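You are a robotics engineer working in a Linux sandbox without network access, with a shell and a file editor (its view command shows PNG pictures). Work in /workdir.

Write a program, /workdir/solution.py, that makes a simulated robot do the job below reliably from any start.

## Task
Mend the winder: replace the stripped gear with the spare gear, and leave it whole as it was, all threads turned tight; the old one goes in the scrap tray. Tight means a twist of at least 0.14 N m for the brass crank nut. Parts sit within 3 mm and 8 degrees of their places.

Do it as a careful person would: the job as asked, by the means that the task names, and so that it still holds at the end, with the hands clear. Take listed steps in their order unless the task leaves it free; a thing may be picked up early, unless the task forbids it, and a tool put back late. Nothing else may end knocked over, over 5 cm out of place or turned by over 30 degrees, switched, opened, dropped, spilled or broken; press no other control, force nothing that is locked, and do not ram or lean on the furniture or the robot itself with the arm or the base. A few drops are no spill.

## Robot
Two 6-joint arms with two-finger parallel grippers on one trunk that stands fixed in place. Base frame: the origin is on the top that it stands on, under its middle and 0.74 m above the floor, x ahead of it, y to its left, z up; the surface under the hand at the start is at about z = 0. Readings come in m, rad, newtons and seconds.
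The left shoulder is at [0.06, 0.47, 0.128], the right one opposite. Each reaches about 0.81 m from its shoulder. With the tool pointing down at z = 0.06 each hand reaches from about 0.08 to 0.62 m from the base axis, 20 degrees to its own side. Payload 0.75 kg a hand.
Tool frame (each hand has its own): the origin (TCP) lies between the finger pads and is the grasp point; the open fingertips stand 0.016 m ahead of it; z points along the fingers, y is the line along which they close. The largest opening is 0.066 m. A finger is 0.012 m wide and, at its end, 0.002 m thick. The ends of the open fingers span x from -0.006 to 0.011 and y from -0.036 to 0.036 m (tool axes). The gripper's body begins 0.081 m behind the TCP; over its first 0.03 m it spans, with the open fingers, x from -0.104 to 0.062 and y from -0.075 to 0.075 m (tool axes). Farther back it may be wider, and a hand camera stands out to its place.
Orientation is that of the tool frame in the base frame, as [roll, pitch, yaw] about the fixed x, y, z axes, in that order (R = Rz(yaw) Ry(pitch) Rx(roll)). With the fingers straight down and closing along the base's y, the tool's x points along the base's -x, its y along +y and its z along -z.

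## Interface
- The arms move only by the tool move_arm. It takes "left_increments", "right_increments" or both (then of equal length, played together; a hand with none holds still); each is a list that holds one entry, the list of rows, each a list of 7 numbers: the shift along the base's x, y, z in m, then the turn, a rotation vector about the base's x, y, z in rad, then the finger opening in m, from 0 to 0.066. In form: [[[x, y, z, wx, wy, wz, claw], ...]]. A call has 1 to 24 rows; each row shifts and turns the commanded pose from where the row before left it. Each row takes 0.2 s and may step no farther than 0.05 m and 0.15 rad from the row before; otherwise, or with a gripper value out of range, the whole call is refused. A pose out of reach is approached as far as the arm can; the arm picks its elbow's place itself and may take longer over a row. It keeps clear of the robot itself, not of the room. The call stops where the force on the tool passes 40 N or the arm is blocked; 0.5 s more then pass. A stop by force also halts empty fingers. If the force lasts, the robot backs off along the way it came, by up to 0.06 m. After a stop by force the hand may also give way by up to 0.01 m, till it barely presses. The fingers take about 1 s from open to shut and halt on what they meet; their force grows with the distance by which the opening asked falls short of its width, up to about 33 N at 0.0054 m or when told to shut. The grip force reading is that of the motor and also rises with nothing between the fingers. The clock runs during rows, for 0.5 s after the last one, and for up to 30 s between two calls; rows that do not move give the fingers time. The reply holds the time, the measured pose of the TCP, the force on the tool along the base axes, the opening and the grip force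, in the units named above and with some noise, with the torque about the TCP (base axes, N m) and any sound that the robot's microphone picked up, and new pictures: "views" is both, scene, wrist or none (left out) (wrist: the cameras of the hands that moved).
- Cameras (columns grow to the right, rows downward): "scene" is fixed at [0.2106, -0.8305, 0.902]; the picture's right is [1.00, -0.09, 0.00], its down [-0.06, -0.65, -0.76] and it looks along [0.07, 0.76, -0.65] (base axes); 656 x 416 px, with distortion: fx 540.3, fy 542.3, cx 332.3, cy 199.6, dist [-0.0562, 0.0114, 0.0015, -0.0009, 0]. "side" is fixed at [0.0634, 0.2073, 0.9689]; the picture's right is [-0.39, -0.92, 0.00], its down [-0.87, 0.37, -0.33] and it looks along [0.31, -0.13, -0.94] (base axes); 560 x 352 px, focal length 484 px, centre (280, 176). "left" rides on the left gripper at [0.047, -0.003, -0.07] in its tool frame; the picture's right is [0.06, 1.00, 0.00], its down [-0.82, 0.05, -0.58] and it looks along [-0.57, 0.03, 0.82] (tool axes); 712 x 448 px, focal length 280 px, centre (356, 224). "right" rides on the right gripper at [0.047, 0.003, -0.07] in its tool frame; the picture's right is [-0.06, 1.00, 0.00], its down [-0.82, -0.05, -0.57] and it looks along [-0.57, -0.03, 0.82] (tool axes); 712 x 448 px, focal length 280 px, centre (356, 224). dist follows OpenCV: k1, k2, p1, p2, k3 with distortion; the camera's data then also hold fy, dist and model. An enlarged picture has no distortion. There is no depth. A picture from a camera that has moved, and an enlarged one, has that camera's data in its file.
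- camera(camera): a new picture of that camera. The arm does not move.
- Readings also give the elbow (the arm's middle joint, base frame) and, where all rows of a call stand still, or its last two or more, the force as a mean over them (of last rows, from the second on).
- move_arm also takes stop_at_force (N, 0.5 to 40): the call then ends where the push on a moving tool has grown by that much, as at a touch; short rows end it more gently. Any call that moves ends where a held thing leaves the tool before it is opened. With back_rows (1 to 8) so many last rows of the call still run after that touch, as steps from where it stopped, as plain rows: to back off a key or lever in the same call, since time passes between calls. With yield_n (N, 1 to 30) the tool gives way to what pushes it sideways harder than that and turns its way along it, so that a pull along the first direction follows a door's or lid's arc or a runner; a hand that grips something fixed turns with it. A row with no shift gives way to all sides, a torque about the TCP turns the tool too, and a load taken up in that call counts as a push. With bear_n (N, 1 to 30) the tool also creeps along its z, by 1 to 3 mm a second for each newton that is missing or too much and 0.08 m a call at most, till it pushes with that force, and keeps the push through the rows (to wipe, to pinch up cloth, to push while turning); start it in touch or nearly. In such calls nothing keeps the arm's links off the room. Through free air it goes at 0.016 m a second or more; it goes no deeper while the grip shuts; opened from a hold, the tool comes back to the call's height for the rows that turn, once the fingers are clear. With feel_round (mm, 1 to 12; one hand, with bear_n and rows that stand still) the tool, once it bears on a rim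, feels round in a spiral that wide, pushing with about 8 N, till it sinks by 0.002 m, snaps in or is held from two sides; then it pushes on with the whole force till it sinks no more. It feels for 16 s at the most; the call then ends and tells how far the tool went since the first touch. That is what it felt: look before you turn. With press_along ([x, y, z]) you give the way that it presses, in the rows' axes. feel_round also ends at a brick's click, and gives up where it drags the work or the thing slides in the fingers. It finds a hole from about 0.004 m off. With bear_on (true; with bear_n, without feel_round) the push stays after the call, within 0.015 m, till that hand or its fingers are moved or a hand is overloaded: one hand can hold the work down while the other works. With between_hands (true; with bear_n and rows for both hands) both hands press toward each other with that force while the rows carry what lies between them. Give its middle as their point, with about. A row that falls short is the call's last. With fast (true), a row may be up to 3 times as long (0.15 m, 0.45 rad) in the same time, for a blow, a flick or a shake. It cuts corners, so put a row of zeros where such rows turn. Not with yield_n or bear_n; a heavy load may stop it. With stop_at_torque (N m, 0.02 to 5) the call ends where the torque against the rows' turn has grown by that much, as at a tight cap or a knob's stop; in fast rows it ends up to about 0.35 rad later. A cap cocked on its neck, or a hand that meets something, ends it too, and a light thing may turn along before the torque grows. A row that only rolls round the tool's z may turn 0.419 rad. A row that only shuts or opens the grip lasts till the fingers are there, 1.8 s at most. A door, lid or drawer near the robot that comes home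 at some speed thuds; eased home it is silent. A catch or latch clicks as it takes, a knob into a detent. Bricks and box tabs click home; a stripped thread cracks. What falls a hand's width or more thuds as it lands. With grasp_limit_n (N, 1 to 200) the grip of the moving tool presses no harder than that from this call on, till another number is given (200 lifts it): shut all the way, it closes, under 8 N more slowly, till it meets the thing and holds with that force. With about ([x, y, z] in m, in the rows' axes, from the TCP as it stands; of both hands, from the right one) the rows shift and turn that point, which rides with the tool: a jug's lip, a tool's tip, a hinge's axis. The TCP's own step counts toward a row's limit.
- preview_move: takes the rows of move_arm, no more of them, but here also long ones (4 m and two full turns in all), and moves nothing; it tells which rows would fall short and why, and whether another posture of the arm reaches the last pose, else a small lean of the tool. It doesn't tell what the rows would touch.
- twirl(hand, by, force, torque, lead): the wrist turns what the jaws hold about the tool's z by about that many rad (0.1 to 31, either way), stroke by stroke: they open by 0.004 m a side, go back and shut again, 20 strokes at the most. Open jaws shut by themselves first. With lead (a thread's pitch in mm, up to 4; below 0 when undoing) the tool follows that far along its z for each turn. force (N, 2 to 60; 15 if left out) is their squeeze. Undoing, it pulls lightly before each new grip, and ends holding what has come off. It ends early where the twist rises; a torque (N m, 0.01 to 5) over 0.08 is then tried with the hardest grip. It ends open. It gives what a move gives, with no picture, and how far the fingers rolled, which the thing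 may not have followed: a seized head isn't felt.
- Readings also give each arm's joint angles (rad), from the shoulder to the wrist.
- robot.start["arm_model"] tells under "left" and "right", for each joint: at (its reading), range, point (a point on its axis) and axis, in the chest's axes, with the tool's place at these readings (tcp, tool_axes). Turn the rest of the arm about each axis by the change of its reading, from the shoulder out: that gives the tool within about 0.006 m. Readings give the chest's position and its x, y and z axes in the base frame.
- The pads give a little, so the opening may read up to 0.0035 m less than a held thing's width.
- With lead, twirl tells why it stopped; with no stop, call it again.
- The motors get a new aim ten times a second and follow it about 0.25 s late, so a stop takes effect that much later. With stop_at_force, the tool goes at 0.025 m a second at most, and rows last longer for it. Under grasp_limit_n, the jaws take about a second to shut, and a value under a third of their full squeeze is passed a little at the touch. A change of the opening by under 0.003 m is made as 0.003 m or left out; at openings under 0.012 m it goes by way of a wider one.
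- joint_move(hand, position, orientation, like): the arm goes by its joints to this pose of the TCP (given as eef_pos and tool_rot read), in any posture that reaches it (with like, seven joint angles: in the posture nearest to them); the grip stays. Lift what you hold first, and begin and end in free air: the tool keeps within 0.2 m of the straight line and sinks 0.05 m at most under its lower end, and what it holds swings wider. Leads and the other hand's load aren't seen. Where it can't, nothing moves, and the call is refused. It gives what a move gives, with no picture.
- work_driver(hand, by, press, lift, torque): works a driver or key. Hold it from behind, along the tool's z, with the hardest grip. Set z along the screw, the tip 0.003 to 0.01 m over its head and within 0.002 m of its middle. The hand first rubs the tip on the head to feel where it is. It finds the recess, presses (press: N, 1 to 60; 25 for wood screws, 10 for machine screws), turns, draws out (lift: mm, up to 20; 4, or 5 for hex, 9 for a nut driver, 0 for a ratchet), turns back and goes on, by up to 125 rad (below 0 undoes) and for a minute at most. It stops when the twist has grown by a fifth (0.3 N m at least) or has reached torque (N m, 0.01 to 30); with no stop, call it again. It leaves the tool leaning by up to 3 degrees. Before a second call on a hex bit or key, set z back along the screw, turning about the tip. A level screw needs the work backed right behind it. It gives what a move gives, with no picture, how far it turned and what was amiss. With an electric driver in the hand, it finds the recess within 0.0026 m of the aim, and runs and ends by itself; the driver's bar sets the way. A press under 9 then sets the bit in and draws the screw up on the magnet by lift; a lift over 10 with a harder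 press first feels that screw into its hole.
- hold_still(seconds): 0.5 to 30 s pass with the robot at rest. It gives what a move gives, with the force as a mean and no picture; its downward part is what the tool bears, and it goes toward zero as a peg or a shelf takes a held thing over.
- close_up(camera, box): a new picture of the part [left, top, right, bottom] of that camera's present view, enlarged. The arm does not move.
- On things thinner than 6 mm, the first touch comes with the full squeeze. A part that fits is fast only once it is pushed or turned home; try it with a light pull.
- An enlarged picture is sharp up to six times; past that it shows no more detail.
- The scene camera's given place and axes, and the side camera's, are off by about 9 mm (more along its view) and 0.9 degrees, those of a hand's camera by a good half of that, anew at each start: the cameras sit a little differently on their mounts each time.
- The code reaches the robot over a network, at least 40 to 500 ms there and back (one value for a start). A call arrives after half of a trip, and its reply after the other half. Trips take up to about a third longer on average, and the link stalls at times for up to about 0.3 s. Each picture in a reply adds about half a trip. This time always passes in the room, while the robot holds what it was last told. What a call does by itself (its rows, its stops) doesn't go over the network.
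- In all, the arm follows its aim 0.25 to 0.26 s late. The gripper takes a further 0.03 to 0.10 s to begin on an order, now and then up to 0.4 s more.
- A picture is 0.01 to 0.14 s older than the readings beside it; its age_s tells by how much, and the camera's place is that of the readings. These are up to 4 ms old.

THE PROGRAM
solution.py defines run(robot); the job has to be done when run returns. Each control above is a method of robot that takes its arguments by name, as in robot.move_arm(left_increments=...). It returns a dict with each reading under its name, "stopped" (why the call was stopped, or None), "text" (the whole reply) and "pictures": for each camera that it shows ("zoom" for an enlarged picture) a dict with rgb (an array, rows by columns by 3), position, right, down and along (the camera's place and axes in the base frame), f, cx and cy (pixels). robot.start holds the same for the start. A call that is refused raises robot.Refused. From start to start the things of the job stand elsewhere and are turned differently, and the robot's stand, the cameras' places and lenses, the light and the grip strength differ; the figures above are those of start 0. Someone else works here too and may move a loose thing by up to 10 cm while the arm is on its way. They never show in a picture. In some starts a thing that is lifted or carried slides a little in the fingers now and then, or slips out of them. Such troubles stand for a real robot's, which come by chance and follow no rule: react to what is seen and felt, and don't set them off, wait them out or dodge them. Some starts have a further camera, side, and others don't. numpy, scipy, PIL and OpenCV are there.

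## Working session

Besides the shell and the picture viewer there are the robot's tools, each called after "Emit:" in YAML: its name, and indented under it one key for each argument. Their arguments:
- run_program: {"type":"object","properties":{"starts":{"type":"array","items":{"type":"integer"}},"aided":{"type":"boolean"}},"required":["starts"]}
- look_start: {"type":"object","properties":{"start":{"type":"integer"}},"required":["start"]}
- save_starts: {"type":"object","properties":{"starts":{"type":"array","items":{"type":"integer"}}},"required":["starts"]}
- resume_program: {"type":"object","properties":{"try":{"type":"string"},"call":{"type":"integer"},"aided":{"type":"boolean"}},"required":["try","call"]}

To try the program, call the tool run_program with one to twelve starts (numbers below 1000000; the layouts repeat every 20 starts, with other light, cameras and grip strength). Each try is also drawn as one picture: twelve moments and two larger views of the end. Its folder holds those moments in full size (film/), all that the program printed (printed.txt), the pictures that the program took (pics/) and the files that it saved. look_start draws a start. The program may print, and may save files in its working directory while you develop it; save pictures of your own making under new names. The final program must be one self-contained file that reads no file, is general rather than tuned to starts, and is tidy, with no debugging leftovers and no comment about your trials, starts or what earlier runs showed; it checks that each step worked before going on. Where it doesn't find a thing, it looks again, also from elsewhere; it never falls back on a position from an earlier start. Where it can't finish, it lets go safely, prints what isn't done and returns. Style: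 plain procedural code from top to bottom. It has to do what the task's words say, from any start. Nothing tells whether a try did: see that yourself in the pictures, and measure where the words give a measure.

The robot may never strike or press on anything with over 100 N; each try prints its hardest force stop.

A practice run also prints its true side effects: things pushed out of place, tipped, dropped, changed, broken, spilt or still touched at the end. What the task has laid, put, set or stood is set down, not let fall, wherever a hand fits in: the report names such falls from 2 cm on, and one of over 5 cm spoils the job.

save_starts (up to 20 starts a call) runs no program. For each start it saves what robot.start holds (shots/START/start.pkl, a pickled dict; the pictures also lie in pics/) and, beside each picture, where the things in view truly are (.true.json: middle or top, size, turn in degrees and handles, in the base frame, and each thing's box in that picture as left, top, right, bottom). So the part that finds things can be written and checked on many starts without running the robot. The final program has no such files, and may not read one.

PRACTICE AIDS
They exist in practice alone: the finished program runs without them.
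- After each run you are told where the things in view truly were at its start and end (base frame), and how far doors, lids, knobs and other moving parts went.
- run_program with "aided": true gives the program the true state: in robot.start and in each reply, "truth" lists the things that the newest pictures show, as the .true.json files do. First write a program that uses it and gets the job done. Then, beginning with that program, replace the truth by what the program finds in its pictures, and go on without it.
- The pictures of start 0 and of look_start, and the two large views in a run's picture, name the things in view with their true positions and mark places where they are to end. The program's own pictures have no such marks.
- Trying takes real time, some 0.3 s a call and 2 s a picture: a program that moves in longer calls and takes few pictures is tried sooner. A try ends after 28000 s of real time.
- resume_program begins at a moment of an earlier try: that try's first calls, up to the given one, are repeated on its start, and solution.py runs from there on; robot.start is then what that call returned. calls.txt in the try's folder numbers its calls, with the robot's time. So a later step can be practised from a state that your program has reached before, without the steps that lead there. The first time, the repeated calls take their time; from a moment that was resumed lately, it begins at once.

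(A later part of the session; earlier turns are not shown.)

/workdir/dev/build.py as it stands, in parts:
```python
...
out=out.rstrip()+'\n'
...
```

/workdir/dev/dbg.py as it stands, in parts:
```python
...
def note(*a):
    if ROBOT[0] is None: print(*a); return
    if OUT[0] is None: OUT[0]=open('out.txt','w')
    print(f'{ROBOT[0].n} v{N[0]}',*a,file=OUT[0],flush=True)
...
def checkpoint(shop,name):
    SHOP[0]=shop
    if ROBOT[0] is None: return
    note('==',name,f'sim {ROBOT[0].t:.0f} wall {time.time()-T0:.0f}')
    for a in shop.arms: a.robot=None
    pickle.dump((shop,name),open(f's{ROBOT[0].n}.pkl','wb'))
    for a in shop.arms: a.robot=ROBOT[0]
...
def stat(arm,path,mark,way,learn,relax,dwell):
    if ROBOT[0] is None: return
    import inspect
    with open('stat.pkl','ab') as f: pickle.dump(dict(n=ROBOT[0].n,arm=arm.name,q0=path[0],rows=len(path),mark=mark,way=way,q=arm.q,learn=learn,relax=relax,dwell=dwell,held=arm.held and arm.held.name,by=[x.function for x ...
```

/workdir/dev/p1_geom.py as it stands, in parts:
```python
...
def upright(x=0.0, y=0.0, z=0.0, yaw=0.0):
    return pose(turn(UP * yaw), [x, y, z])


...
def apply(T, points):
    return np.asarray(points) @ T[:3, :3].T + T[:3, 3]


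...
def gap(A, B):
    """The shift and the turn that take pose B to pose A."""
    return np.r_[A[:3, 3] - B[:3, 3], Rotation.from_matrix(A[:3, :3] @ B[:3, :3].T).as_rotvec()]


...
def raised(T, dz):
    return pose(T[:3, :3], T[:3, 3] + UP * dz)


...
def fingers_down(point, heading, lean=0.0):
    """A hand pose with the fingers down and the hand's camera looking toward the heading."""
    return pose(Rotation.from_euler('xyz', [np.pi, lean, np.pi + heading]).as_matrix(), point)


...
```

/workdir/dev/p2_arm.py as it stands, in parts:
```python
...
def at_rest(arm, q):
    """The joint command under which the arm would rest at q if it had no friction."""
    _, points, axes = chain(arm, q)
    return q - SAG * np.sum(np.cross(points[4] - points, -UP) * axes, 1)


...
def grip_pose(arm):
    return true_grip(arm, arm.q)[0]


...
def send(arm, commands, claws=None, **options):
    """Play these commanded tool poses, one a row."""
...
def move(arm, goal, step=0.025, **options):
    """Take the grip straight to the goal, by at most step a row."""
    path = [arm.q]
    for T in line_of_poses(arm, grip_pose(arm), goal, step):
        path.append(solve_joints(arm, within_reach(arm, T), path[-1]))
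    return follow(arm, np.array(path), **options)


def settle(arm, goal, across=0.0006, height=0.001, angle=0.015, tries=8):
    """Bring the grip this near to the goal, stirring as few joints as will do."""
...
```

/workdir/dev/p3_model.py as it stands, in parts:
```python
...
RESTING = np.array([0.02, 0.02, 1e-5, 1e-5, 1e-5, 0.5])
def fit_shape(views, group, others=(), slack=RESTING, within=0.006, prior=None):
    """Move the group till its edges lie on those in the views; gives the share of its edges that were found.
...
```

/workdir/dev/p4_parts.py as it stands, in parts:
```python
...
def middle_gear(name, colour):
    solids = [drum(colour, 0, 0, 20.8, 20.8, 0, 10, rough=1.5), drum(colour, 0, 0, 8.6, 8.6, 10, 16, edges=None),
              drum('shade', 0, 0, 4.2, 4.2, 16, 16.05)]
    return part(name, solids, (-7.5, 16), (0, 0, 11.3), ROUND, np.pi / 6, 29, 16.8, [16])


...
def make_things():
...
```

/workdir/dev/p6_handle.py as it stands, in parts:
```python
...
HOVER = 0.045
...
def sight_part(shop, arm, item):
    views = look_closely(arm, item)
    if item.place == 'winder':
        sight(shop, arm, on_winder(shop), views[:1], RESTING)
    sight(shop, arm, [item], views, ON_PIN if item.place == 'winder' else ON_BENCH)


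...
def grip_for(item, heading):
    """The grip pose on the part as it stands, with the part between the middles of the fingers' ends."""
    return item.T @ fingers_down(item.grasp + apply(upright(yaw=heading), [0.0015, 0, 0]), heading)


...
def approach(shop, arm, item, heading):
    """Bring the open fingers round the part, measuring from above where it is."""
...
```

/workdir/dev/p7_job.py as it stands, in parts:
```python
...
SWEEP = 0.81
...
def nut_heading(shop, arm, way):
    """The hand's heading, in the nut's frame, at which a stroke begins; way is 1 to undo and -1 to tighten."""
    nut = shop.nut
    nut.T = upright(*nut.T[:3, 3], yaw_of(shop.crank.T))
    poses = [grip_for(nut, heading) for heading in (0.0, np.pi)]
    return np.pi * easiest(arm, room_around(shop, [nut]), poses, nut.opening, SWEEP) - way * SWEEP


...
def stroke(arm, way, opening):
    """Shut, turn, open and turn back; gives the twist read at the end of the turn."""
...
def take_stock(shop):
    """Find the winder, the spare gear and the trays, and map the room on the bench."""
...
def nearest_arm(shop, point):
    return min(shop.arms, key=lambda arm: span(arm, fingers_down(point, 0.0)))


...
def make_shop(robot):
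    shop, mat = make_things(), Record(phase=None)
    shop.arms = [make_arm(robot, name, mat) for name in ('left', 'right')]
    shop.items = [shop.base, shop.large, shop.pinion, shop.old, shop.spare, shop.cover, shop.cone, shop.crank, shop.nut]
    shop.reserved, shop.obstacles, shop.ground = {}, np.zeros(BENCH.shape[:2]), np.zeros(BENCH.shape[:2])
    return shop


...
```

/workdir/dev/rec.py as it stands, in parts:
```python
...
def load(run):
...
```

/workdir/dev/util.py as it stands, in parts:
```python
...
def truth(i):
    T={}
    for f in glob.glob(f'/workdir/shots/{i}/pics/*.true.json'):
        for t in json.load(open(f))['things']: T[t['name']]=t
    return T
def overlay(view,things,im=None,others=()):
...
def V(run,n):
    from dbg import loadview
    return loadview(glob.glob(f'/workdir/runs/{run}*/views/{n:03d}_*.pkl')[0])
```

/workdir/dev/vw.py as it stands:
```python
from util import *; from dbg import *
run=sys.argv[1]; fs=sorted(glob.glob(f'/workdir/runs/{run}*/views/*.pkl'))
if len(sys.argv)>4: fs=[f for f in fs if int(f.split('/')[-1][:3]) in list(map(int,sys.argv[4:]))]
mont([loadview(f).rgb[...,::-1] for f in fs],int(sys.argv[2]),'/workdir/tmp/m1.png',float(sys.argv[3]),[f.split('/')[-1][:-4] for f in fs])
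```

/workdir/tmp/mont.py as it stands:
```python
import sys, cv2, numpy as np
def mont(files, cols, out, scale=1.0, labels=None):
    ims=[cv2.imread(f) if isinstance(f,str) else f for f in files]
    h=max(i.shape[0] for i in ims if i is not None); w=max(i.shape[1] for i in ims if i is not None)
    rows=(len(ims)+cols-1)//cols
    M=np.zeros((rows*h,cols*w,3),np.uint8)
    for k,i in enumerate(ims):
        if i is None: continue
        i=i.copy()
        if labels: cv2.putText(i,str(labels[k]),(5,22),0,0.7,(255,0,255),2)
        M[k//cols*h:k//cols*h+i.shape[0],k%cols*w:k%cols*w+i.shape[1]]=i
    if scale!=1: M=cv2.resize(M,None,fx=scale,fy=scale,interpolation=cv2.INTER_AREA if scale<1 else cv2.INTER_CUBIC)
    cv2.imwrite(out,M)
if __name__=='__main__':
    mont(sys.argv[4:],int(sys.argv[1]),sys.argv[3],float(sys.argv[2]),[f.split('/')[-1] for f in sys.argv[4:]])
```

```bash
cd /workdir/dev; cat > e1.py <<'EOF'
from rec import load
import numpy as np
np.set_printoptions(precision=4,suppress=True,linewidth=200)
for n,name,kw,d in load('023_start0'):
    if (497<=n<=515 or 531<=n<=535 or 34<=n<=40) and name=='move_arm':
        print(n,len(kw['left_increments'][0]),np.round(np.array(d['left_eef_pos'])*1000,1),np.round(d['left_joint angles'],3),d['left_wrist_force'],d['left_moment'],d['left_grip_width'],round(d['time_s'],1),round(d['wall'],1))
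EOF
python3 e1.py; sed -n '/^51[2-5]/p' ../runs/023_start0/calls.txt | cut -c1-400
```

```text
34 4 [376.7  65.   86.7] [ 0.92   0.632  0.     1.103 -0.031  1.443 -1.059] [-1.2, 3.1, -4.3] [-0.38, -0.17, -0.03] 0.038 81.0 1.7
35 4 [376.9  65.   87.9] [ 0.92   0.63   0.     1.101 -0.033  1.443 -1.059] [-0.5, 1.5, -5.1] [-0.31, -0.14, 0.03] 0.038 82.5 1.5
36 5 [377.4  65.9  89.9] [ 0.92   0.63   0.     1.096 -0.038  1.452  0.552] [-11.3, 17.4, -7.2] [-0.49, -0.27, -0.04] 0.0284 84.3 4.3
37 5 [377.3  63.8  89. ] [ 0.922  0.63   0.     1.096 -0.035  1.445 -1.047] [5.5, -7.7, -1.4] [-0.12, -0.26, -0.02] 0.0383 86.9 4.6
38 5 [376.7  65.3  90.1] [ 0.922  0.63   0.     1.093 -0.038  1.456  0.555] [-4.9, 6.7, -4.1] [-0.24, -0.11, -0.05] 0.0284 89.0 4.2
39 5 [376.9  63.9  89.5] [ 0.922  0.63   0.     1.096 -0.037  1.447 -1.045] [5.1, -7.7, -0.3] [0.07, -0.06, -0.04] 0.0383 90.7 2.4
40 5 [376.4  64.5  89.6] [ 0.923  0.63   0.     1.098 -0.038  1.45   0.546] [-8.8, 11.3, -5.5] [-0.53, -0.25, -0.06] 0.0281 92.5 4.8
497 1 [374.9  63.9  92. ] [ 0.925  0.621  0.     1.103 -0.035  1.447  0.548] [-6.6, 8.6, -3.6] [-0.35, -0.13, -0.05] 0.0385 886.3 1.7
499 4 [375.6  63.8  89.4] [ 0.922  0.627  0.     1.101 -0.031  1.443  0.545] [0.4, -1.8, -0.1] [-0.09, 0.03, 0.05] 0.0385 888.5 1.8
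500 4 [374.8  65.3  88.3] [ 0.922  0.627  0.     1.107 -0.033  1.447  0.552] [-7.5, 9.1, -3.2] [-0.04, -0.14, 0.02] 0.0385 890.1 1.7
501 4 [376.6  64.3  89.5] [ 0.922  0.627  0.     1.103 -0.037  1.442  0.55 ] [3.1, -3.9, 0.5] [0.03, -0.07, -0.07] 0.0385 891.6 1.0
502 4 [375.1  65.3  88.6] [ 0.922  0.627  0.     1.107 -0.033  1.445  0.55 ] [-5.0, 5.7, -3.7] [-0.31, -0.22, -0.02] 0.0385 893.1 1.1
503 4 [376.5  64.6  90.2] [ 0.922  0.628  0.     1.096 -0.035  1.452  0.55 ] [6.5, -7.3, 2.1] [0.14, 0.2, 0.01] 0.0385 894.6 1.5
504 4 [375.4  64.8  86.5] [ 0.922  0.628  0.     1.108 -0.031  1.438  0.548] [7.7, -10.6, 1.4] [0.27, 0.29, 0.06] 0.0385 896.1 1.4
505 4 [375.1  65.4  87.1] [ 0.922  0.628  0.     1.108 -0.031  1.443  0.548] [-1.6, 1.3, -3.7] [-0.21, -0.12, 0.01] 0.0385 897.6 1.4
506 4 [376.   64.2  90. ] [ 0.922  0.627  0.     1.1   -0.031  1.447  0.546] [0.1, 0.1, -3.7] [-0.23, -0.12, 0.04] 0.0385 899.1 1.4
507 5 [374.4  63.7  89.5] [ 0.922  0.627  0.     1.101 -0.026  1.447 -1.068] [4.2, -6.9, 1.4] [-0.01, -0.1, 0.07] 0.0284 901.1 4.3
508 5 [376.   64.2  89.4] [ 0.922  0.627  0.     1.103 -0.031  1.445  0.532] [-0.5, -0.3, -3.2] [-0.17, -0.26, -0.06] 0.0383 903.6 3.7
509 5 [374.5  64.   89.1] [ 0.922  0.627  0.     1.103 -0.028  1.447 -1.068] [2.1, -4.0, 1.0] [-0.25, -0.15, 0.05] 0.0283 905.5 4.3
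510 5 [376.   64.5  89.4] [ 0.922  0.627  0.     1.103 -0.031  1.445  0.536] [-2.7, 1.9, -4.0] [-0.37, -0.22, 0.01] 0.0383 907.6 3.5
511 5 [374.6  64.   89.3] [ 0.922  0.627  0.     1.103 -0.026  1.447 -1.061] [-2.3, 1.2, 0.1] [-0.47, -0.29, 0.06] 0.0281 909.5 3.1
512 5 [376.3  64.7  89.2] [ 0.92   0.627  0.     1.103 -0.031  1.443  0.538] [4.1, -6.3, -1.0] [0.11, 0.11, 0.01] 0.0382 911.6 2.9
513 5 [383.4  72.5  89.7] [ 0.904  0.625  0.     1.105 -0.042  1.452 -1.058] [5.7, 0.9, 0.1] [0.47, 0.51, 0.09] 0.0178 913.9 4.2
514 5 [376.1  64.6  89.8] [ 0.922  0.625  0.     1.103 -0.031  1.443  0.538] [3.3, -4.6, 0.2] [-0.02, 0.09, 0.01] 0.0382 916.1 3.6
515 5 [382.   72.5  91.1] [ 0.906  0.623  0.     1.103 -0.042  1.457 -0.942] [-3.4, 4.5, -2.8] [-0.24, -0.31, -0.05] 0.0 918.3 5.4
531 3 [382.2  52.9 122. ] [ 0.923  0.677  0.     0.904 -0.028  1.599  0.501] [2.1, -2.9, 5.8] [0.29, 0.25, 0.01] 0.038 946.7 1.8
532 7 [381.9  52.9  89.7] [ 0.925  0.686  0.     0.997 -0.028  1.496  0.503] [-10.5, 12.6, -5.3] [-0.42, -0.2, -0.01] 0.038 948.8 1.9
533 5 [379.4  50.4  87.7] [ 0.932  0.684  0.     1.004 -0.03   1.485 -1.089] [8.1, -12.5, 5.3] [0.17, 0.25, 0.27] 0.0286 950.6 3.8
534 5 [381.1  52.1  89. ] [ 0.927  0.686  0.     1.    -0.028  1.492  0.487] [-9.6, 11.6, -4.3] [-0.17, -0.25, -0.02] 0.0385 952.7 3.3
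535 1 [381.1  52.   89.1] [ 0.927  0.686  0.     0.998 -0.028  1.494  0.492] [-8.5, 10.2, -3.2] [-0.18, -0.24, -0.07] 0.0385 953.6 1.8
512 911.6 s move_arm
513 913.9 s move_arm
514 916.1 s move_arm
515 918.3 s move_arm
```

```bash
cd /workdir/dev; python3 vw.py 023_start0 2 0.9 123 124 131 132
```

```text
(no output)
```

View /workdir/tmp/m1.png

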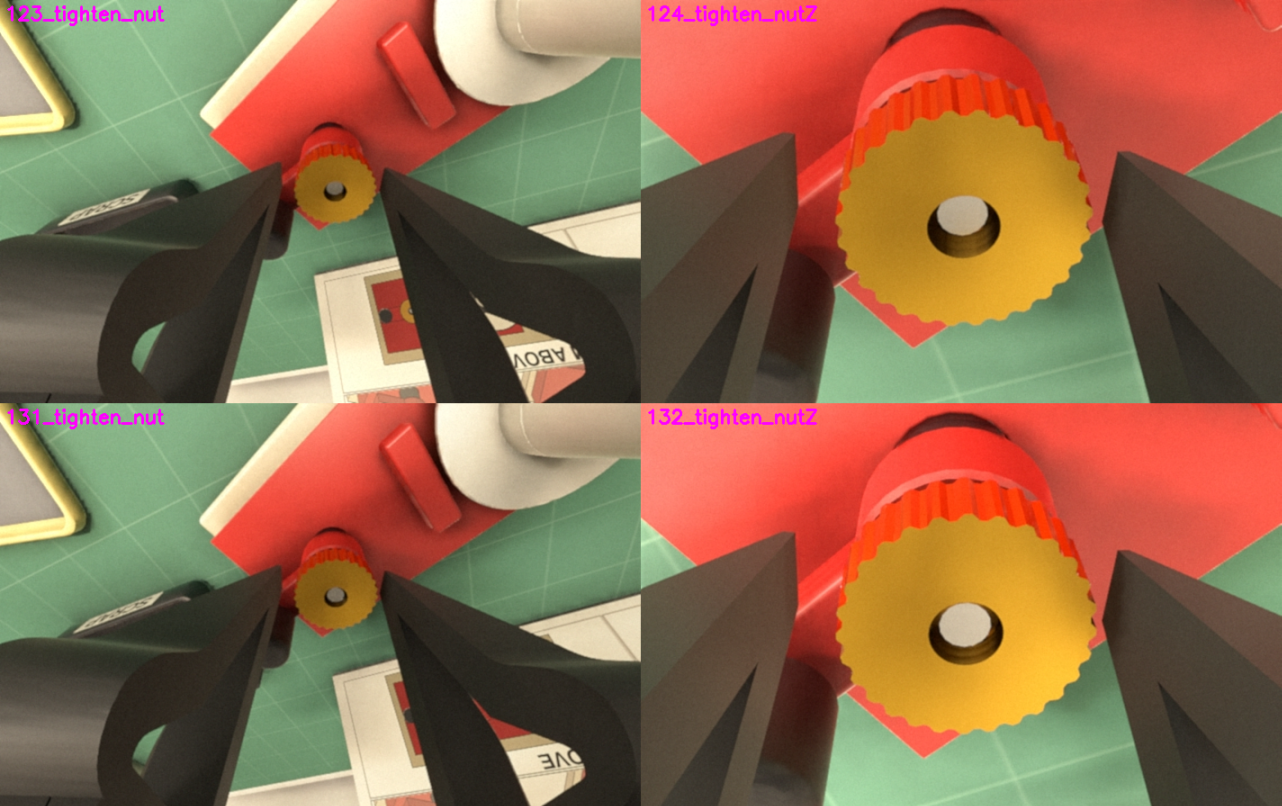

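```bash
cd /workdir/dev; cat > x2.py <<'EOF'

def mid_grip(shop,heading,x=0.0033):
    nut=shop.nut
    return nut.T @ fingers_down(nut.grasp + apply(upright(yaw=heading), [x, 0, 0]), heading)
def creep(arm,way,steps,d,tag):
    start=arm.command; send(arm,[start]*3,[0.0]*3,grasp_limit_n=200); q0=arm.q[5]; p0=grip_pose(arm); out=[]
    for i in range(1,steps+1):
        c=start@upright(yaw=-way*d*i); r=send(arm,[c,c,c])
        out.append(f"{-way*r[arm.name+'_moment'][2]:.2f}/{(d*i-abs(arm.q[5]-q0))*1e3:.0f}")
    note(tag,' '.join(out),'w',round(arm.opening*1e3,1),r[arm.name+'_grasp_force'],mm(gap(grip_pose(arm),p0)))
    send(arm,[arm.command,start],[0.038]*2)
def slow(arm,way,angle,pace,limit):
    start=arm.command; send(arm,[start],[0.0],grasp_limit_n=200); q0=arm.q[5]; p0=grip_pose(arm); n=int(np.ceil(angle/pace)); stop=None
    try: r=send(arm,[start@upright(yaw=-way*angle*i/n) for i in range(1,n+1)],stop_at_torque=limit)
    except Mishap as m: stop=str(m)
    note('slow',way,angle,pace,limit,'turned',round(arm.q[5]-q0,3),round(arm.opening*1e3,1),mm(gap(grip_pose(arm),p0)),stop or -way*r[arm.name+'_moment'][2])
    here=start@upright(yaw=(arm.q[5]-q0)*np.sign(arm.axes[5]@arm.zero_tool[:3,2]))
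    send(arm,[here,start],[0.038]*2)
    return stop
def run(robot):
    robot=rec.Rec(robot); shop=make_shop(robot); take_stock(shop); checkpoint(shop,'x')
    arm=nearest_arm(shop,shop.base.T[:3,3]); nut=shop.nut
    mid=nut_heading(shop,arm,0)
    approach(shop,arm,nut,mid-0.25); sight_part(shop,arm,nut); settle(arm,mid_grip(shop,mid-0.25))
    creep(arm,1,12,0.03,'loosen')
    sight_part(shop,arm,nut)
    for k in range(2):
        move(arm,grip_for(nut,mid-SWEEP)); settle(arm,grip_for(nut,mid-SWEEP))
        for _ in range(2): stroke(arm,1,nut.opening)
        sight_part(shop,arm,nut)
        move(arm,grip_for(nut,mid+SWEEP)); settle(arm,grip_for(nut,mid+SWEEP))
        for _ in range(5):
            if slow(arm,-1,2*SWEEP,(0.15,0.4)[k],0.1): break
        sight_part(shop,arm,nut)
        move(arm,mid_grip(shop,mid+0.25)); settle(arm,mid_grip(shop,mid+0.25))
        if k==0: creep(arm,-1,12,0.03,'tighten')
        else:
            for lim in (0.15,0.2,0.25): slow(arm,-1,0.5,0.1,lim); settle(arm,mid_grip(shop,mid+0.25))
        sight_part(shop,arm,nut)
        move(arm,mid_grip(shop,mid-0.25)); settle(arm,mid_grip(shop,mid-0.25))
        creep(arm,1,12,0.03,'loosen')
        sight_part(shop,arm,nut)
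    move(arm,raised(grip_pose(arm),HOVER),0.008)
EOF
sed -i 's/20.8, 20.8, 0, 10, rough/21.25, 21.25, 0, 10, rough/' p4_parts.py; python3 build.py dev x2.py
```

```text
1561 lines
```

Emit:
run_program:
  starts: [1,3,10]

```text
start 1: the program ran to its end; ended at 307 s after 195 calls; force stops 0; side effects: none; picture: runs/024_start1/film.png
truly, at the start (base frame, m): wool winder base middle [0.243, 0.13, 0.05], turned -111.0 degrees; large black gear middle [0.225, 0.083, 0.042], turned -111.0 degrees; spare gear middle [0.214, -0.132, 0.013], turned -72.0 degrees; red gear cover middle [0.238, 0.117, 0.033], turned -111.0 degrees; white winding cone middle [0.258, 0.171, 0.097], turned -111.0 degrees; red crank middle [0.22, 0.068, 0.071], turned -110.0 degrees; brass crank nut middle [0.225, 0.083, 0.076], turned -111.0 degrees; winder scrap top [0.468, -0.096, 0.004], turned -69.0 degrees; scrap tray middle [0.468, -0.096, 0.013], turned -69.0 degrees; yellow spares tray middle [0.214, -0.132, 0.007], turned -72.0 degrees; blue tray middle [0.319, 0.419, 0.007], turned -93.0 degrees; wool winder leaflet middle [0.607, 0.222, 0.133], turned -92.0 degrees; red point tile middle [0.01, 0.31, 0.012], turned 131.0 degrees; yellow corner tile middle [0.01, 0.11, 0.012], turned -91.0 degrees; yellow t-shirt middle [0.3, -0.43, 0.04], its own corners (two of the hem, then the upper outer ends) [[0.287, -0.46, 0.012], [0.296, -0.402, 0.007], [0.271, -0.344, 0.006], [0.354, -0.48, 0.006]], the middle of its top edge [0.304, -0.387, 0.051], 17% lying open; cream sewing basket middle [0.402, -0.422, 0.028], turned -90.0 degrees
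truly, at the end (base frame, m): wool winder base middle [0.241, 0.13, 0.05], turned -111.0 degrees; large black gear middle [0.223, 0.083, 0.042], turned -111.0 degrees; spare gear middle [0.214, -0.132, 0.013], turned -72.0 degrees; red gear cover middle [0.236, 0.117, 0.033], turned -111.0 degrees; white winding cone middle [0.257, 0.171, 0.097], turned -111.0 degrees; red crank middle [0.217, 0.069, 0.071], turned -111.0 degrees; brass crank nut middle [0.223, 0.083, 0.076], turned -92.0 degrees; winder scrap top [0.468, -0.096, 0.004], turned -69.0 degrees; yellow t-shirt middle [0.3, -0.43, 0.04], its own corners (two of the hem, then the upper outer ends) [[0.287, -0.46, 0.012], [0.296, -0.402, 0.007], [0.271, -0.344, 0.006], [0.354, -0.48, 0.006]], the middle of its top edge [0.304, -0.387, 0.051], 17% lying open; yellow corner tile middle [0.01, 0.11, 0.012], turned -91.0 degrees; yellow spares tray middle [0.214, -0.132, 0.007], turned -72.0 degrees; cream sewing basket middle [0.402, -0.422, 0.028], turned -90.0 degrees; red point tile middle [0.01, 0.31, 0.012], turned 131.0 degrees; scrap tray middle [0.468, -0.096, 0.013], turned -69.0 degrees; pink t-shirt middle [0.503, -0.425, 0.037], its own corners (two of the hem, then the upper outer ends) [[0.459, -0.426, 0.006], [0.504, -0.439, 0.006], [0.553, -0.503, 0.006], [0.495, -0.322, 0.009]], the middle of its top edge [0.553, -0.396, 0.007], 20% lying open; blue tray middle [0.319, 0.419, 0.007], turned -93.0 degrees

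start 3: the program ran to its end; ended at 377 s after 213 calls; force stops 0; side effects: none; picture: runs/024_start3/film.png
truly, at the start (base frame, m): wool winder base middle [0.332, 0.123, 0.05], turned -59.0 degrees; large black gear middle [0.357, 0.08, 0.042], turned -59.0 degrees; spare gear middle [0.254, -0.135, 0.013], turned -128.0 degrees; red gear cover middle [0.339, 0.111, 0.033], turned -59.0 degrees; white winding cone middle [0.31, 0.161, 0.097], turned -59.0 degrees; red crank middle [0.365, 0.066, 0.071], turned -59.0 degrees; brass crank nut middle [0.357, 0.08, 0.076], turned -59.0 degrees; winder scrap top [0.425, -0.094, 0.004], turned -76.0 degrees; yellow spares tray middle [0.254, -0.135, 0.007], turned -128.0 degrees; scrap tray middle [0.425, -0.094, 0.013], turned -76.0 degrees; wool winder leaflet middle [0.608, 0.159, 0.133], turned -89.0 degrees; blue tray middle [0.337, 0.455, 0.007], turned -89.0 degrees; yellow corner tile middle [0.01, 0.11, 0.012], turned -91.0 degrees; red point tile middle [0.01, 0.31, 0.012], turned 131.0 degrees; yellow t-shirt middle [0.3, -0.43, 0.04], its own corners (two of the hem, then the upper outer ends) [[0.287, -0.46, 0.012], [0.296, -0.402, 0.007], [0.271, -0.344, 0.006], [0.354, -0.48, 0.006]], the middle of its top edge [0.304, -0.387, 0.051], 17% lying open
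truly, at the end (base frame, m): wool winder base middle [0.332, 0.123, 0.05], turned -60.0 degrees; large black gear middle [0.357, 0.08, 0.042], turned -60.0 degrees; spare gear middle [0.254, -0.135, 0.013], turned -128.0 degrees; red gear cover middle [0.339, 0.111, 0.033], turned -60.0 degrees; white winding cone middle [0.309, 0.161, 0.097], turned -60.0 degrees; red crank middle [0.365, 0.066, 0.071], turned -59.0 degrees; brass crank nut middle [0.357, 0.08, 0.076], turned -40.0 degrees; winder scrap top [0.425, -0.094, 0.004], turned -76.0 degrees; scrap tray middle [0.425, -0.094, 0.013], turned -76.0 degrees; yellow t-shirt middle [0.3, -0.43, 0.04], its own corners (two of the hem, then the upper outer ends) [[0.287, -0.46, 0.012], [0.296, -0.402, 0.007], [0.271, -0.344, 0.006], [0.354, -0.48, 0.006]], the middle of its top edge [0.304, -0.387, 0.051], 17% lying open; wool winder leaflet middle [0.608, 0.159, 0.133], turned -89.0 degrees; yellow spares tray middle [0.254, -0.135, 0.007], turned -128.0 degrees; cream sewing basket middle [0.402, -0.422, 0.028], turned -90.0 degrees; pink t-shirt middle [0.503, -0.425, 0.037], its own corners (two of the hem, then the upper outer ends) [[0.459, -0.426, 0.006], [0.504, -0.439, 0.006], [0.553, -0.503, 0.006], [0.495, -0.322, 0.009]], the middle of its top edge [0.553, -0.396, 0.007], 20% lying open; yellow corner tile middle [0.01, 0.11, 0.012], turned -91.0 degrees; blue tray middle [0.337, 0.455, 0.007], turned -89.0 degrees

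start 10: the program ran to its end; ended at 295 s after 203 calls; force stops 0; side effects: none; picture: runs/024_start10/film.png
truly, at the start (base frame, m): wool winder base middle [0.235, -0.062, 0.05], turned -126.0 degrees; large black gear middle [0.206, -0.103, 0.042], turned -126.0 degrees; spare gear middle [0.245, -0.266, 0.013], turned -81.0 degrees; red gear cover middle [0.227, -0.074, 0.033], turned -126.0 degrees; white winding cone middle [0.261, -0.027, 0.097], turned -126.0 degrees; red crank middle [0.197, -0.115, 0.071], turned -126.0 degrees; brass crank nut middle [0.206, -0.103, 0.076], turned -126.0 degrees; winder scrap top [0.438, -0.337, 0.004], turned -80.0 degrees; yellow spares tray middle [0.245, -0.266, 0.007], turned -81.0 degrees; scrap tray middle [0.438, -0.337, 0.013], turned -80.0 degrees; blue tray middle [0.312, 0.256, 0.007], turned -110.0 degrees; red point tile middle [0.01, 0.11, 0.012], turned 131.0 degrees; wool winder leaflet middle [0.61, -0.07, 0.133], turned -90.0 degrees; yellow corner tile middle [0.01, -0.09, 0.012], turned -91.0 degrees; yellow t-shirt middle [0.3, -0.63, 0.04], its own corners (two of the hem, then the upper outer ends) [[0.287, -0.66, 0.012], [0.296, -0.602, 0.007], [0.271, -0.544, 0.006], [0.354, -0.68, 0.006]], the middle of its top edge [0.304, -0.587, 0.051], 17% lying open; cream sewing basket middle [0.402, -0.622, 0.028], turned -90.0 degrees
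truly, at the end (base frame, m): wool winder base middle [0.235, -0.062, 0.05], turned -127.0 degrees; large black gear middle [0.205, -0.102, 0.042], turned -127.0 degrees; spare gear middle [0.245, -0.266, 0.013], turned -81.0 degrees; red gear cover middle [0.226, -0.074, 0.033], turned -127.0 degrees; white winding cone middle [0.261, -0.027, 0.097], turned -127.0 degrees; red crank middle [0.195, -0.115, 0.071], turned -126.0 degrees; brass crank nut middle [0.205, -0.103, 0.076], turned -107.0 degrees; winder scrap top [0.438, -0.337, 0.004], turned -80.0 degrees; yellow spares tray middle [0.245, -0.266, 0.007], turned -81.0 degrees; yellow corner tile middle [0.01, -0.09, 0.012], turned -91.0 degrees; red point tile middle [0.01, 0.11, 0.012], turned 131.0 degrees; blue tray middle [0.312, 0.256, 0.007], turned -110.0 degrees; scrap tray middle [0.438, -0.337, 0.013], turned -80.0 degrees; wool winder leaflet middle [0.61, -0.07, 0.133], turned -90.0 degrees
```

```bash
cd /workdir; for s in 1 3 10; do grep -v "sight winder\|stroke\|ODD\|found" runs/024_start$s/out.txt | cut -c1-230 | sed 's/the left arm was stopped://; s/the right arm was stopped://; s/| -\?0.0 -\?0.0 /|/g'; echo; done
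```

```text
21 v8 == x sim 40 wall 86
28 v10 sight nut 0.92 True [224.4 88.1 69.0 |-110.5] d [0.1 0.1 0.4 |-0.0]
31 v10 approach nut -14 True [0.2 0.2 -0.4 | 0.0 -0.3 0.1]
33 v12 sight nut 0.94 True [224.5 88.3 68.9 |-110.5] d [0.1 0.1 -0.1 |0.0]
50 v12 loosen 0.25/18 0.37/18 0.35/22 0.21/18 0.32/22 0.24/15 0.19/17 0.28/13 0.21/15 0.14/10 0.23/19 0.12/11 w 28.2 33.1 [0.5 -0.3 0.0 |19.9]
53 v14 sight nut 0.94 True [224.4 88.4 68.8 |-110.6] d [-0.0 0.0 -0.1 |0.0]
63 v16 sight nut 0.94 True [224.6 88.3 69.7 |-110.6] d [0.4 0.0 0.9 |0.0]
67 v16 slow -1 1.62 0.15 0.1 turned -1.606 28.2 [-2.2 1.0 -0.5 | 0.2 0.6 -92.1] 0.11
70 v16 slow -1 1.62 0.15 0.1 turned -1.599 28.2 [-2.1 1.0 -0.2 | 0.5 0.1 -92.0] 0.17
73 v16 slow -1 1.62 0.15 0.1 turned -0.193 28.2 [-0.2 0.0 -0.1 | 0.0 -0.1 -11.1]  stopped in row 3 (left hand): the torque grew by the amount asked; the commanded pose is now the measured one
76 v18 sight nut 0.93 True [223.7 88.1 68.7 |-110.4] d [-0.8 -0.2 -1.0 |-0.0]
98 v18 tighten 0.35/28 0.34/27 0.32/29 0.25/16 0.26/23 0.27/23 0.28/24 0.28/23 0.37/22 0.33/32 0.31/24 0.37/31 w 28.2 33.5 [-0.5 -0.3 0.5 | 0.1 0.1 -18.9]
101 v20 sight nut 0.93 True [224.3 88.6 69.0 |-110.8] d [0.3 0.1 0.3 |0.0]
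117 v20 loosen 0.28/22 0.27/18 0.27/20 0.25/17 0.28/16 0.24/19 0.21/12 0.32/20 0.17/18 0.16/13 0.15/11 0.11/5 w 28.2 32.8 [0.5 -0.4 0.1 | -0.1 -0.1 20.2]
120 v22 sight nut 0.95 True [224.2 88.4 68.9 |-110.7] d [0.1 0.0 -0.2 |-0.0]
128 v24 sight nut 0.93 True [223.1 89.1 69.9 |-111.2] d [0.4 0.1 1.1 |0.0]
134 v24 slow -1 1.62 0.4 0.1 turned -1.608 28.2 [-2.2 0.6 -0.4 | 0.2 0.8 -92.1] 0.04
137 v24 slow -1 1.62 0.4 0.1 turned -1.602 28.2 [-0.7 -0.2 -0.3 | 0.3 0.5 -91.9] 0.14
140 v24 slow -1 1.62 0.4 0.1 turned -0.158 28.2 [0.1 -0.0 0.0 |-9.1]  stopped in row 3 (left hand): the torque grew by the amount asked; the commanded pose is now the measured one
143 v26 sight nut 0.93 True [222.7 88.4 68.7 |-110.8] d [-0.9 -0.2 -1.2 |-0.0]
150 v26 slow -1 0.5 0.1 0.15 turned -0.066 28.5 [-0.2 0.4 -0.0 | 0.2 0.0 -3.8]  stopped in row 3 (left hand): the torque grew by the amount asked; the commanded pose is now the measured one
161 v26 slow -1 0.5 0.1 0.2 turned -0.37 28.2 [-1.8 -1.1 -0.1 | -0.3 0.4 -21.0]  stopped in row 5 (left hand): the torque grew by the amount asked; the commanded pose is now the measured one
170 v26 slow -1 0.5 0.1 0.25 turned -0.489 28.2 [-2.5 -1.0 0.2 | 0.1 0.5 -27.9] 0.27
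176 v28 sight nut 0.93 True [223.2 88.9 69.0 | -0.0 0.1 -111.1] d [0.2 0.2 0.3 |0.0]
191 v28 loosen 0.37/24 0.37/21 0.24/22 0.37/29 0.28/20 0.33/27 0.19/21 0.27/26 0.15/12 0.24/12 0.18/5 0.18/18 w 28.2 32.8 [-0.1 -0.3 0.1 | -0.2 0.1 19.6]
194 v30 sight nut 0.95 True [222.0 88.9 68.8 | -0.0 0.1 -111.5] d [0.3 -0.0 -0.2 |-0.0]

21 v8 == x sim 44 wall 89
28 v10 sight nut 0.94 True [354.5 86.9 68.8 |-59.4] d [0.1 0.0 0.2 |0.0]
38 v10 approach nut -14 False [0.6 -1.5 1.0 | -0.1 -0.4 -0.1]
40 v12 sight nut 0.94 True [354.7 86.8 68.3 |-59.3] d [0.1 -0.1 -0.5 |-0.0]
59 v12 loosen 0.31/23 0.29/19 0.33/24 0.32/19 0.31/19 0.31/23 0.23/20 0.25/22 0.18/17 0.17/13 0.23/15 0.16/8 w 28.3 32.9 [1.2 0.5 -0.1 | -0.3 -0.5 20.2]
62 v14 sight nut 0.94 True [354.7 86.8 68.3 | 0.0 0.1 -59.3] d [-0.1 0.1 0.0 |-0.0]
72 v16 sight nut 0.91 True [355.1 86.8 69.6 |-59.6] d [0.3 0.5 1.3 |0.0]
79 v16 slow -1 1.62 0.15 0.1 turned -1.608 28.1 [-3.1 -2.5 -0.3 | -0.7 -0.0 -92.5] 0.12
82 v16 slow -1 1.62 0.15 0.1 turned -1.603 28.2 [-2.8 -2.5 -0.2 | -0.9 0.2 -92.2] 0.18
85 v16 slow -1 1.62 0.15 0.1 turned -0.154 28.2 [-0.1 -0.4 -0.0 | -0.1 0.0 -8.9]  stopped in row 3 (left hand): the torque grew by the amount asked; the commanded pose is now the measured one
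88 v18 sight nut 0.93 True [354.7 86.6 68.1 | -0.0 0.1 -59.4] d [-0.4 -0.6 -1.5 |0.0]
108 v18 tighten 0.21/18 0.25/20 0.24/22 0.21/24 0.31/17 0.23/23 0.34/25 0.30/27 0.32/27 0.25/21 0.38/28 0.32/29 w 28.3 33.9 [-1.2 -0.2 -0.1 | -0.4 -0.0 -19.0]
111 v20 sight nut 0.94 True [354.3 86.6 68.3 | -0.0 0.1 -59.6] d [-0.0 0.1 0.2 |0.0]
131 v20 loosen 0.34/29 0.33/26 0.31/21 0.37/32 0.27/23 0.34/20 0.31/28 0.20/17 0.25/18 0.24/23 0.22/19 0.24/19 w 28.2 32.8 [1.4 0.5 -0.4 | -0.1 -0.0 19.7]
134 v22 sight nut 0.93 True [354.6 86.8 68.2 | -0.0 0.1 -59.4] d [0.1 0.1 -0.1 |-0.0]
142 v24 sight nut 0.93 True [354.7 86.7 69.6 | -0.0 0.1 -59.6] d [0.2 0.5 1.3 |0.0]
147 v24 slow -1 1.62 0.4 0.1 turned -1.604 28.1 [-2.0 -1.8 -0.3 | 0.4 1.0 -92.2] 0.1
150 v24 slow -1 1.62 0.4 0.1 turned -1.597 28.2 [-2.6 -1.9 -0.6 | 0.5 0.9 -91.7] 0.19
153 v24 slow -1 1.62 0.4 0.1 turned -0.143 28.3 [-0.0 -0.3 -0.0 | -0.1 0.2 -8.1]  stopped in row 3 (left hand): the torque grew by the amount asked; the commanded pose is now the measured one
156 v26 sight nut 0.95 True [354.4 86.6 68.2 | -0.0 0.1 -59.4] d [-0.4 -0.7 -1.4 |-0.0]
166 v26 slow -1 0.5 0.1 0.15 turned -0.093 28.3 [-0.5 -0.1 0.1 | -0.1 0.1 -5.3]  stopped in row 3 (left hand): the torque grew by the amount asked; the commanded pose is now the measured one
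177 v26 slow -1 0.5 0.1 0.2 turned -0.194 28.3 [-0.3 -0.3 0.1 | 0.0 0.2 -11.1]  stopped in row 3 (left hand): the torque grew by the amount asked; the commanded pose is now the measured one
185 v26 slow -1 0.5 0.1 0.25 turned -0.471 28.3 [-1.9 -0.6 0.1 | 0.3 0.5 -27.1] 0.36
194 v28 sight nut 0.94 True [354.2 86.7 68.2 | -0.0 0.1 -59.6] d [0.0 0.1 -0.0 |0.0]
209 v28 loosen 0.29/24 0.33/23 0.30/20 0.27/23 0.28/22 0.31/16 0.19/19 0.31/19 0.25/20 0.22/19 0.20/18 0.17/13 w 28.2 33.7 [1.1 0.7 0.0 | 0.0 -0.1 20.0]
212 v30 sight nut 0.92 True [354.4 86.8 68.2 | -0.0 0.1 -59.5] d [0.1 0.1 0.0 |-0.0]

21 v8 == x sim 37 wall 80
25 v10 sight nut 0.94 True [205.7 -104.7 68.9 |-126.3] d [-0.2 -0.2 0.3 |-0.0]
35 v10 approach nut 166 False [0.2 -0.4 -1.7 | -0.3 0.0 0.2]
37 v12 sight nut 0.93 True [205.5 -104.4 68.6 |-126.3] d [-0.1 0.0 -0.3 |0.0]
54 v12 loosen 0.35/24 0.37/22 0.32/24 0.35/22 0.31/22 0.32/20 0.24/12 0.27/14 0.26/19 0.26/16 0.21/13 0.18/11 w 28.2 27.7 [-0.3 0.8 0.1 | 0.1 -0.1 20.1]
57 v14 sight nut 0.94 True [205.6 -104.4 68.5 |-126.3] d [0.1 0.0 -0.0 |0.0]
65 v16 sight nut 0.94 True [205.3 -104.8 69.5 |-126.4] d [-0.2 -0.0 0.9 |-0.0]
69 v16 slow -1 1.62 0.15 0.1 turned 1.61 28.2 [1.1 -0.8 -0.5 | 0.1 -0.1 -92.4] 0.12
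72 v16 slow -1 1.62 0.15 0.1 turned 1.585 28.2 [0.9 -0.7 -0.2 | 0.3 -0.0 -91.3] 0.18
75 v16 slow -1 1.62 0.15 0.1 turned 0.264 28.5 [0.2 -0.1 0.0 | 0.1 0.0 -15.2]  stopped in row 3 (right hand): the torque grew by the amount asked; the commanded pose is now the measured one
78 v18 sight nut 0.93 True [205.9 -105.5 69.0 | -0.0 -0.1 -126.3] d [0.7 -0.2 -0.5 |0.0]
96 v18 tighten 0.27/25 0.29/22 0.37/24 0.38/26 0.26/20 0.28/16 0.32/17 0.23/15 0.30/24 0.22/13 0.29/19 0.41/20 w 28.5 28.1 [1.0 0.1 0.0 | 0.0 -0.4 -19.3]
99 v20 sight nut 0.91 True [205.7 -104.7 68.8 | -0.0 -0.1 -126.5] d [-0.2 0.1 -0.1 |0.0]
114 v20 loosen 0.33/25 0.27/21 0.31/19 0.34/23 0.30/20 0.23/15 0.28/20 0.29/13 0.27/18 0.29/15 0.18/13 0.23/15 w 28.2 28.4 [-1.3 0.7 0.1 | -0.0 0.1 19.9]
117 v22 sight nut 0.94 True [205.4 -104.5 68.7 | -0.0 -0.1 -126.3] d [-0.3 0.0 -0.1 |-0.0]
130 v24 sight nut 0.94 True [205.4 -104.9 69.4 | -0.1 -0.1 -126.3] d [-0.1 0.1 0.7 |-0.0]
135 v24 slow -1 1.62 0.4 0.1 turned 1.614 28.2 [-0.1 0.0 -0.5 | -0.3 -0.3 -92.7] -0.03
138 v24 slow -1 1.62 0.4 0.1 turned 1.598 28.2 [0.4 -0.0 -0.2 | -0.3 -0.5 -91.5] 0.23
141 v24 slow -1 1.62 0.4 0.1 turned 0.103 28.5 [0.0 0.5 -0.1 | 0.1 0.0 -6.0]  stopped in row 2 (right hand): the torque grew by the amount asked; the commanded pose is now the measured one
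144 v26 sight nut 0.91 True [205.1 -105.3 69.0 | -0.1 -0.1 -126.6] d [0.6 -0.3 -0.4 |0.0]
153 v26 slow -1 0.5 0.1 0.15 turned 0.225 28.5 [0.3 -0.5 0.4 | -0.2 -0.3 -12.7]  stopped in row 3 (right hand): the torque grew by the amount asked; the commanded pose is now the measured one
163 v26 slow -1 0.5 0.1 0.2 turned 0.235 28.5 [0.7 -0.1 0.0 | -0.1 0.0 -13.6]  stopped in row 4 (right hand): the torque grew by the amount asked; the commanded pose is now the measured one
174 v26 slow -1 0.5 0.1 0.25 turned 0.359 28.2 [1.3 -0.3 -0.1 | -0.1 -0.3 -20.5]  stopped in row 5 (right hand): the torque grew by the amount asked; the commanded pose is now the measured one
185 v28 sight nut 0.93 True [204.8 -104.6 68.9 | -0.1 -0.1 -126.8] d [-0.3 0.1 -0.1 |0.0]
199 v28 loosen 0.29/26 0.32/22 0.27/19 0.32/25 0.31/18 0.26/20 0.27/18 0.22/16 0.20/12 0.23/14 0.18/8 0.17/6 w 28.2 28.0 [-0.8 0.3 0.5 | 0.2 0.3 20.2]
202 v30 sight nut 0.95 True [204.8 -104.4 68.5 | -0.1 -0.1 -126.6] d [-0.1 0.1 -0.4 |0.0]
```

```bash
cd /workdir/dev; cat > f1.py <<'EOF'
import pickle,glob,numpy as np
from p7_job import *
from util import *
from rec import load
def recs(d):
    out=[]
    with open(d+'/stat.pkl','rb') as f:
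        while True:
            try: out.append(pickle.load(f))
            except EOFError: return out
for d in sorted(glob.glob('../runs/02[34]_*')):
    R=recs(d); shop,_=pickle.load(open(d+'/s21.pkl','rb'))
    for arm in shop.arms:
        rs=[r for r in R if r['arm']==arm.name and r['learn'] and r['relax']]
        if len(rs)<25: continue
        miss=np.array([r['q']-r['mark'] for r in rs])*1e3; way=np.array([r['way'] for r in rs]); size=np.abs(np.array([r['mark']-r['q0'] for r in rs]))*1e3
        lev=np.array([(r['mark']-at_rest(arm,r['mark']))[1]/0.052 for r in rs])
        st=np.array([r['by'][0]=='settle' for r in rs])
        print(d[8:],arm.name,len(rs),'settle',st.sum())
        for nm,sel in (('move',~st),('settle',st)):
            s=''
            for j in range(6):
                m=sel&(way[:,j]!=0)
                if m.sum()>3: s+=f' | {np.mean((miss*way)[m,j]):5.1f} {np.std((miss*way)[m,j]):4.1f} n{m.sum():3d}'
                else: s+=' |'+' '*16
            print('   ',nm[:4],s)
        m=(way[:,1]!=0)&~st
        A=np.column_stack([way[m,1],way[m,1]*(lev[m]-0.35),np.ones(m.sum()),lev[m]-.35]); c=np.linalg.lstsq(A,miss[m,1],rcond=None)[0]; print('    shoulder fit',c.round(1),np.std(miss[m,1]-A@c).round(1), 'lev',lev.min().round(2),lev.max().round(2))
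EOF
python3 f1.py
cat > e2.py <<'EOF'
from rec import load
t=0
for n,name,kw,d in load('024_start1'):
    if n in (56,57,58,59,60,66,67,68,69,70,72,73,74,133,134,135,136,137,139,140,141,149,150,151,160,161): print(n,len(kw.get('left_increments',[[]])[0]),kw.get('stop_at_torque'),round(d.get('time_s',t)-t,2),round(d['wall'],1))
    t=d.get('time_s',t)
EOF
python3 e2.py | tr '\n' ';'
```

```text
023_start0 left 171 settle 71
    move  |  -0.5  2.5 n 51 |  -2.3  5.7 n 98 |  -2.2  5.4 n100 |   0.6  2.7 n 60 |  -1.0  4.6 n100 |  -0.4  3.7 n 70
    sett  |                 |  -1.4  2.5 n 71 |   1.8  3.1 n 66 |  -0.3  2.1 n 30 |   1.6  2.8 n 67 |  -0.0  3.0 n 19
    shoulder fit [ -1.2 -17.1  -0.3   8.7] 5.4 lev 0.2 0.56
023_start0 right 32 settle 6
    move  |  -1.8  2.9 n 18 |  -2.6  5.7 n 26 |  -2.5  4.3 n 26 |   0.9  2.1 n 15 |   0.3  3.2 n 26 |  -0.7  3.5 n 20
    sett  |                 |  -1.6  2.3 n  6 |   1.4  2.5 n  5 |                 |   1.0  2.1 n  5 |                
    shoulder fit [ -3.6 -25.4   1.8  25.5] 4.3 lev 0.19 0.51
023_start14 left 194 settle 95
    move  |  -1.1  3.6 n 60 |  -1.7  5.3 n 98 |  -1.8  6.2 n 99 |   0.1  2.7 n 69 |  -1.0  4.8 n 97 |  -0.8  4.4 n 76
    sett  |  -0.8  1.9 n 10 |  -0.8  2.3 n 80 |  -0.4  3.0 n 68 |  -0.1  2.8 n 55 |   0.8  3.2 n 68 |   0.8  3.5 n 42
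    shoulder fit [ -1.5 -18.6   0.3   4.2] 5.1 lev 0.19 0.56
023_start14 right 27 settle 8
    move  |   1.1  3.7 n 14 |  -1.8  7.8 n 19 |  -4.5  8.4 n 19 |   1.2  2.2 n 13 |  -0.4  4.9 n 19 |   1.1  4.3 n 16
    sett  |                 |  -2.8  3.2 n  8 |  -2.3  4.8 n  8 |   0.6  1.8 n  5 |   2.4  3.7 n  8 |   2.0  4.2 n  5
    shoulder fit [ -3.3 -16.2   2.1  19. ] 7.0 lev 0.18 0.53
023_start2 left 116 settle 42
    move  |  -1.5  2.7 n 47 |  -3.3  5.4 n 74 |  -2.2  5.4 n 74 |  -0.2  2.6 n 50 |   0.9  4.0 n 74 |  -0.5  3.3 n 56
    sett  |                 |  -0.4  1.4 n 38 |   0.3  2.9 n 38 |  -0.9  2.0 n 17 |   1.4  3.6 n 38 |   0.2  3.0 n 10
    shoulder fit [ -2.4 -19.5  -0.    7.3] 5.0 lev 0.19 0.56
023_start2 right 49 settle 6
    move  |  -1.2  3.5 n 30 |  -3.0  5.3 n 43 |  -2.1  5.3 n 43 |   0.7  2.3 n 29 |   0.0  4.4 n 43 |  -1.5  3.9 n 37
    sett  |                 |  -0.9  1.4 n  6 |  -0.2  1.9 n  4 |                 |   0.3  0.5 n  4 |                
    shoulder fit [ -3.4 -26.8   1.3  22.8] 3.9 lev 0.19 0.51
023_start7 right 107 settle 40
    move  |  -0.3  4.0 n 47 |  -2.0  5.2 n 67 |  -3.2  6.0 n 67 |   0.6  2.1 n 46 |   0.1  4.8 n 67 |   0.3  4.3 n 56
    sett  |                 |  -1.0  1.6 n 34 |   0.2  2.3 n 23 |   0.6  2.4 n 24 |   0.9  2.9 n 27 |   0.8  3.2 n 12
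    shoulder fit [ -1.7 -24.3   0.6  12.6] 4.8 lev 0.2 0.5
024_start1 left 64 settle 45
    move  |  -1.3  3.7 n 17 |  -0.4  4.5 n 19 |  -0.3  4.7 n 19 |   0.8  4.3 n 16 |  -0.6  3.4 n 17 |  -1.6  5.4 n 18
    sett  |  -3.8  1.1 n  4 |  -1.7  3.0 n 43 |   0.4  3.2 n 33 |  -0.3  2.4 n 28 |   0.8  3.0 n 33 |  -2.5  7.2 n 32
    shoulder fit [  0.1 -16.6  -0.6  -2.3] 4.2 lev 0.19 0.45
024_start10 right 73 settle 56
    move  |  -1.7  3.6 n 14 |  -3.1  6.3 n 16 |  -2.8  8.4 n 17 |   1.8  4.1 n 13 |   1.6  4.9 n 16 |  -1.5  7.9 n 16
    sett  |  -1.7  1.6 n  8 |  -1.5  2.6 n 54 |  -0.7  2.4 n 34 |  -0.9  2.2 n 37 |  -0.2  2.7 n 34 |  -4.3  8.0 n 29
    shoulder fit [ -3.   10.   -0.5 -12.2] 6.2 lev 0.19 0.45
024_start3 left 81 settle 63
    move  |  -0.5  4.0 n 16 |  -3.6  8.0 n 18 |  -0.6 12.0 n 18 |   0.1  4.4 n 15 |   1.9  6.7 n 18 |  -2.7  7.9 n 15
    sett  |  -2.7  2.0 n  4 |  -2.5  4.2 n 61 |  -0.1  4.0 n 61 |  -0.0  2.5 n 30 |   1.6  3.1 n 61 |  -3.0  6.8 n 28
    shoulder fit [-4.3  5.7  0.8 -2.4] 7.9 lev 0.2 0.49
56 0 None 0.8 1.8;57 0 None 0.0 0.9;58 0 None 2.7 4.2;59 0 None 1.4 3.0;60 0 None 1.8 6.1;66 0 None 4.3 6.0;67 0 None 1.3 2.6;68 0 None 1.0 2.3;69 0 0.1 4.0 14.1;70 0 None 1.5 3.5;72 0 0.1 4.0 14.8;73 0 None 1.9 5.4;74 0 None 1.0 2.7;133 0 None 1.3 2.0;134 0 None 1.0 2.4;135 0 0.1 2.4 8.0;136 0 None 1.5 3.5;137 0 None 1.0 2.5;139 0 None 1.6 3.1;140 0 None 1.0 3.2;141 0 0.1 0.9 3.3;149 0 None 1.4 2.2;150 0 None 1.4 2.5;151 0 None 1.3 1.9;160 0 None 1.4 2.7;161 0 None 1.5 2.3;
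```

```bash
cd /workdir/dev; cat > c1.py <<'EOF'
from p7_job import *
from util import *; from dbg import *
ims=[]
for run,n in (('023_start0',55),('023_start2',53),('023_start2',64),('023_start7',49)):
    v=V(run,n); t=make_things()
    for k,(T,p) in v.things.items(): getattr(t,k).T=T.copy(); getattr(t,k).place=p
    t.scrap.T[2,3]=0
    s=fit_shape([v],[t.scrap],[t.old],RESTING,0.012); print(run,n,s,mm(t.scrap.T))
    ims.append(overlay(v,[t.scrap],others=[t.old]))
mont(ims,2,'/workdir/tmp/m1.png',1.1)
for i in range(20):
    T=truth(i); b=T['wool winder base']; print(i,[round((T[k].get('turn',T[k].get('turned',0)) if k in T else np.nan)-b.get('turn',b.get('turned',0))) if k in T else None for k in ('white winding cone','red crank','large black gear')],end=';') if i else print(b)
EOF
python3 c1.py
```

```text
023_start0 55 0.6035392803964729 [425.1 -109.7 -0.0 | -0.0 -0.0 -91.5]
023_start2 53 0.4180366805726077 [419.2 -109.9 -0.0 | 0.0 -0.0 82.7]
023_start2 64 0.6139444019107373 [421.1 -112.1 0.0 | 0.0 -0.0 86.1]
023_start7 49 0.6696607950479304 [425.3 -325.5 -0.0 | 0.0 -0.0 94.7]
{'name': 'wool winder base', 'centre': [0.356, 0.108, 0.05], 'size': [0.204, 0.11, 0.1], 'yaw': -68.0, 'tilt': 0, 'foot_top_z': [0.0, 0.1], 'box': [65, 0, 242, 104]}
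1 [0, 0, 0];2 [0, 0, 0];3 [0, 0, 0];4 [0, 0, 0];5 [0, 0, 0];6 [0, 0, 0];7 [0, 0, 0];8 [0, 0, 0];9 [0, 0, 0];10 [0, 0, 0];11 [0, 0, 0];12 [0, 0, 0];13 [0, 0, 0];14 [0, 0, 0];15 [0, 0, 0];16 [0, 0, 0];17 [0, 0, 0];18 [0, 0, 0];19 [0, 0, 0];
```

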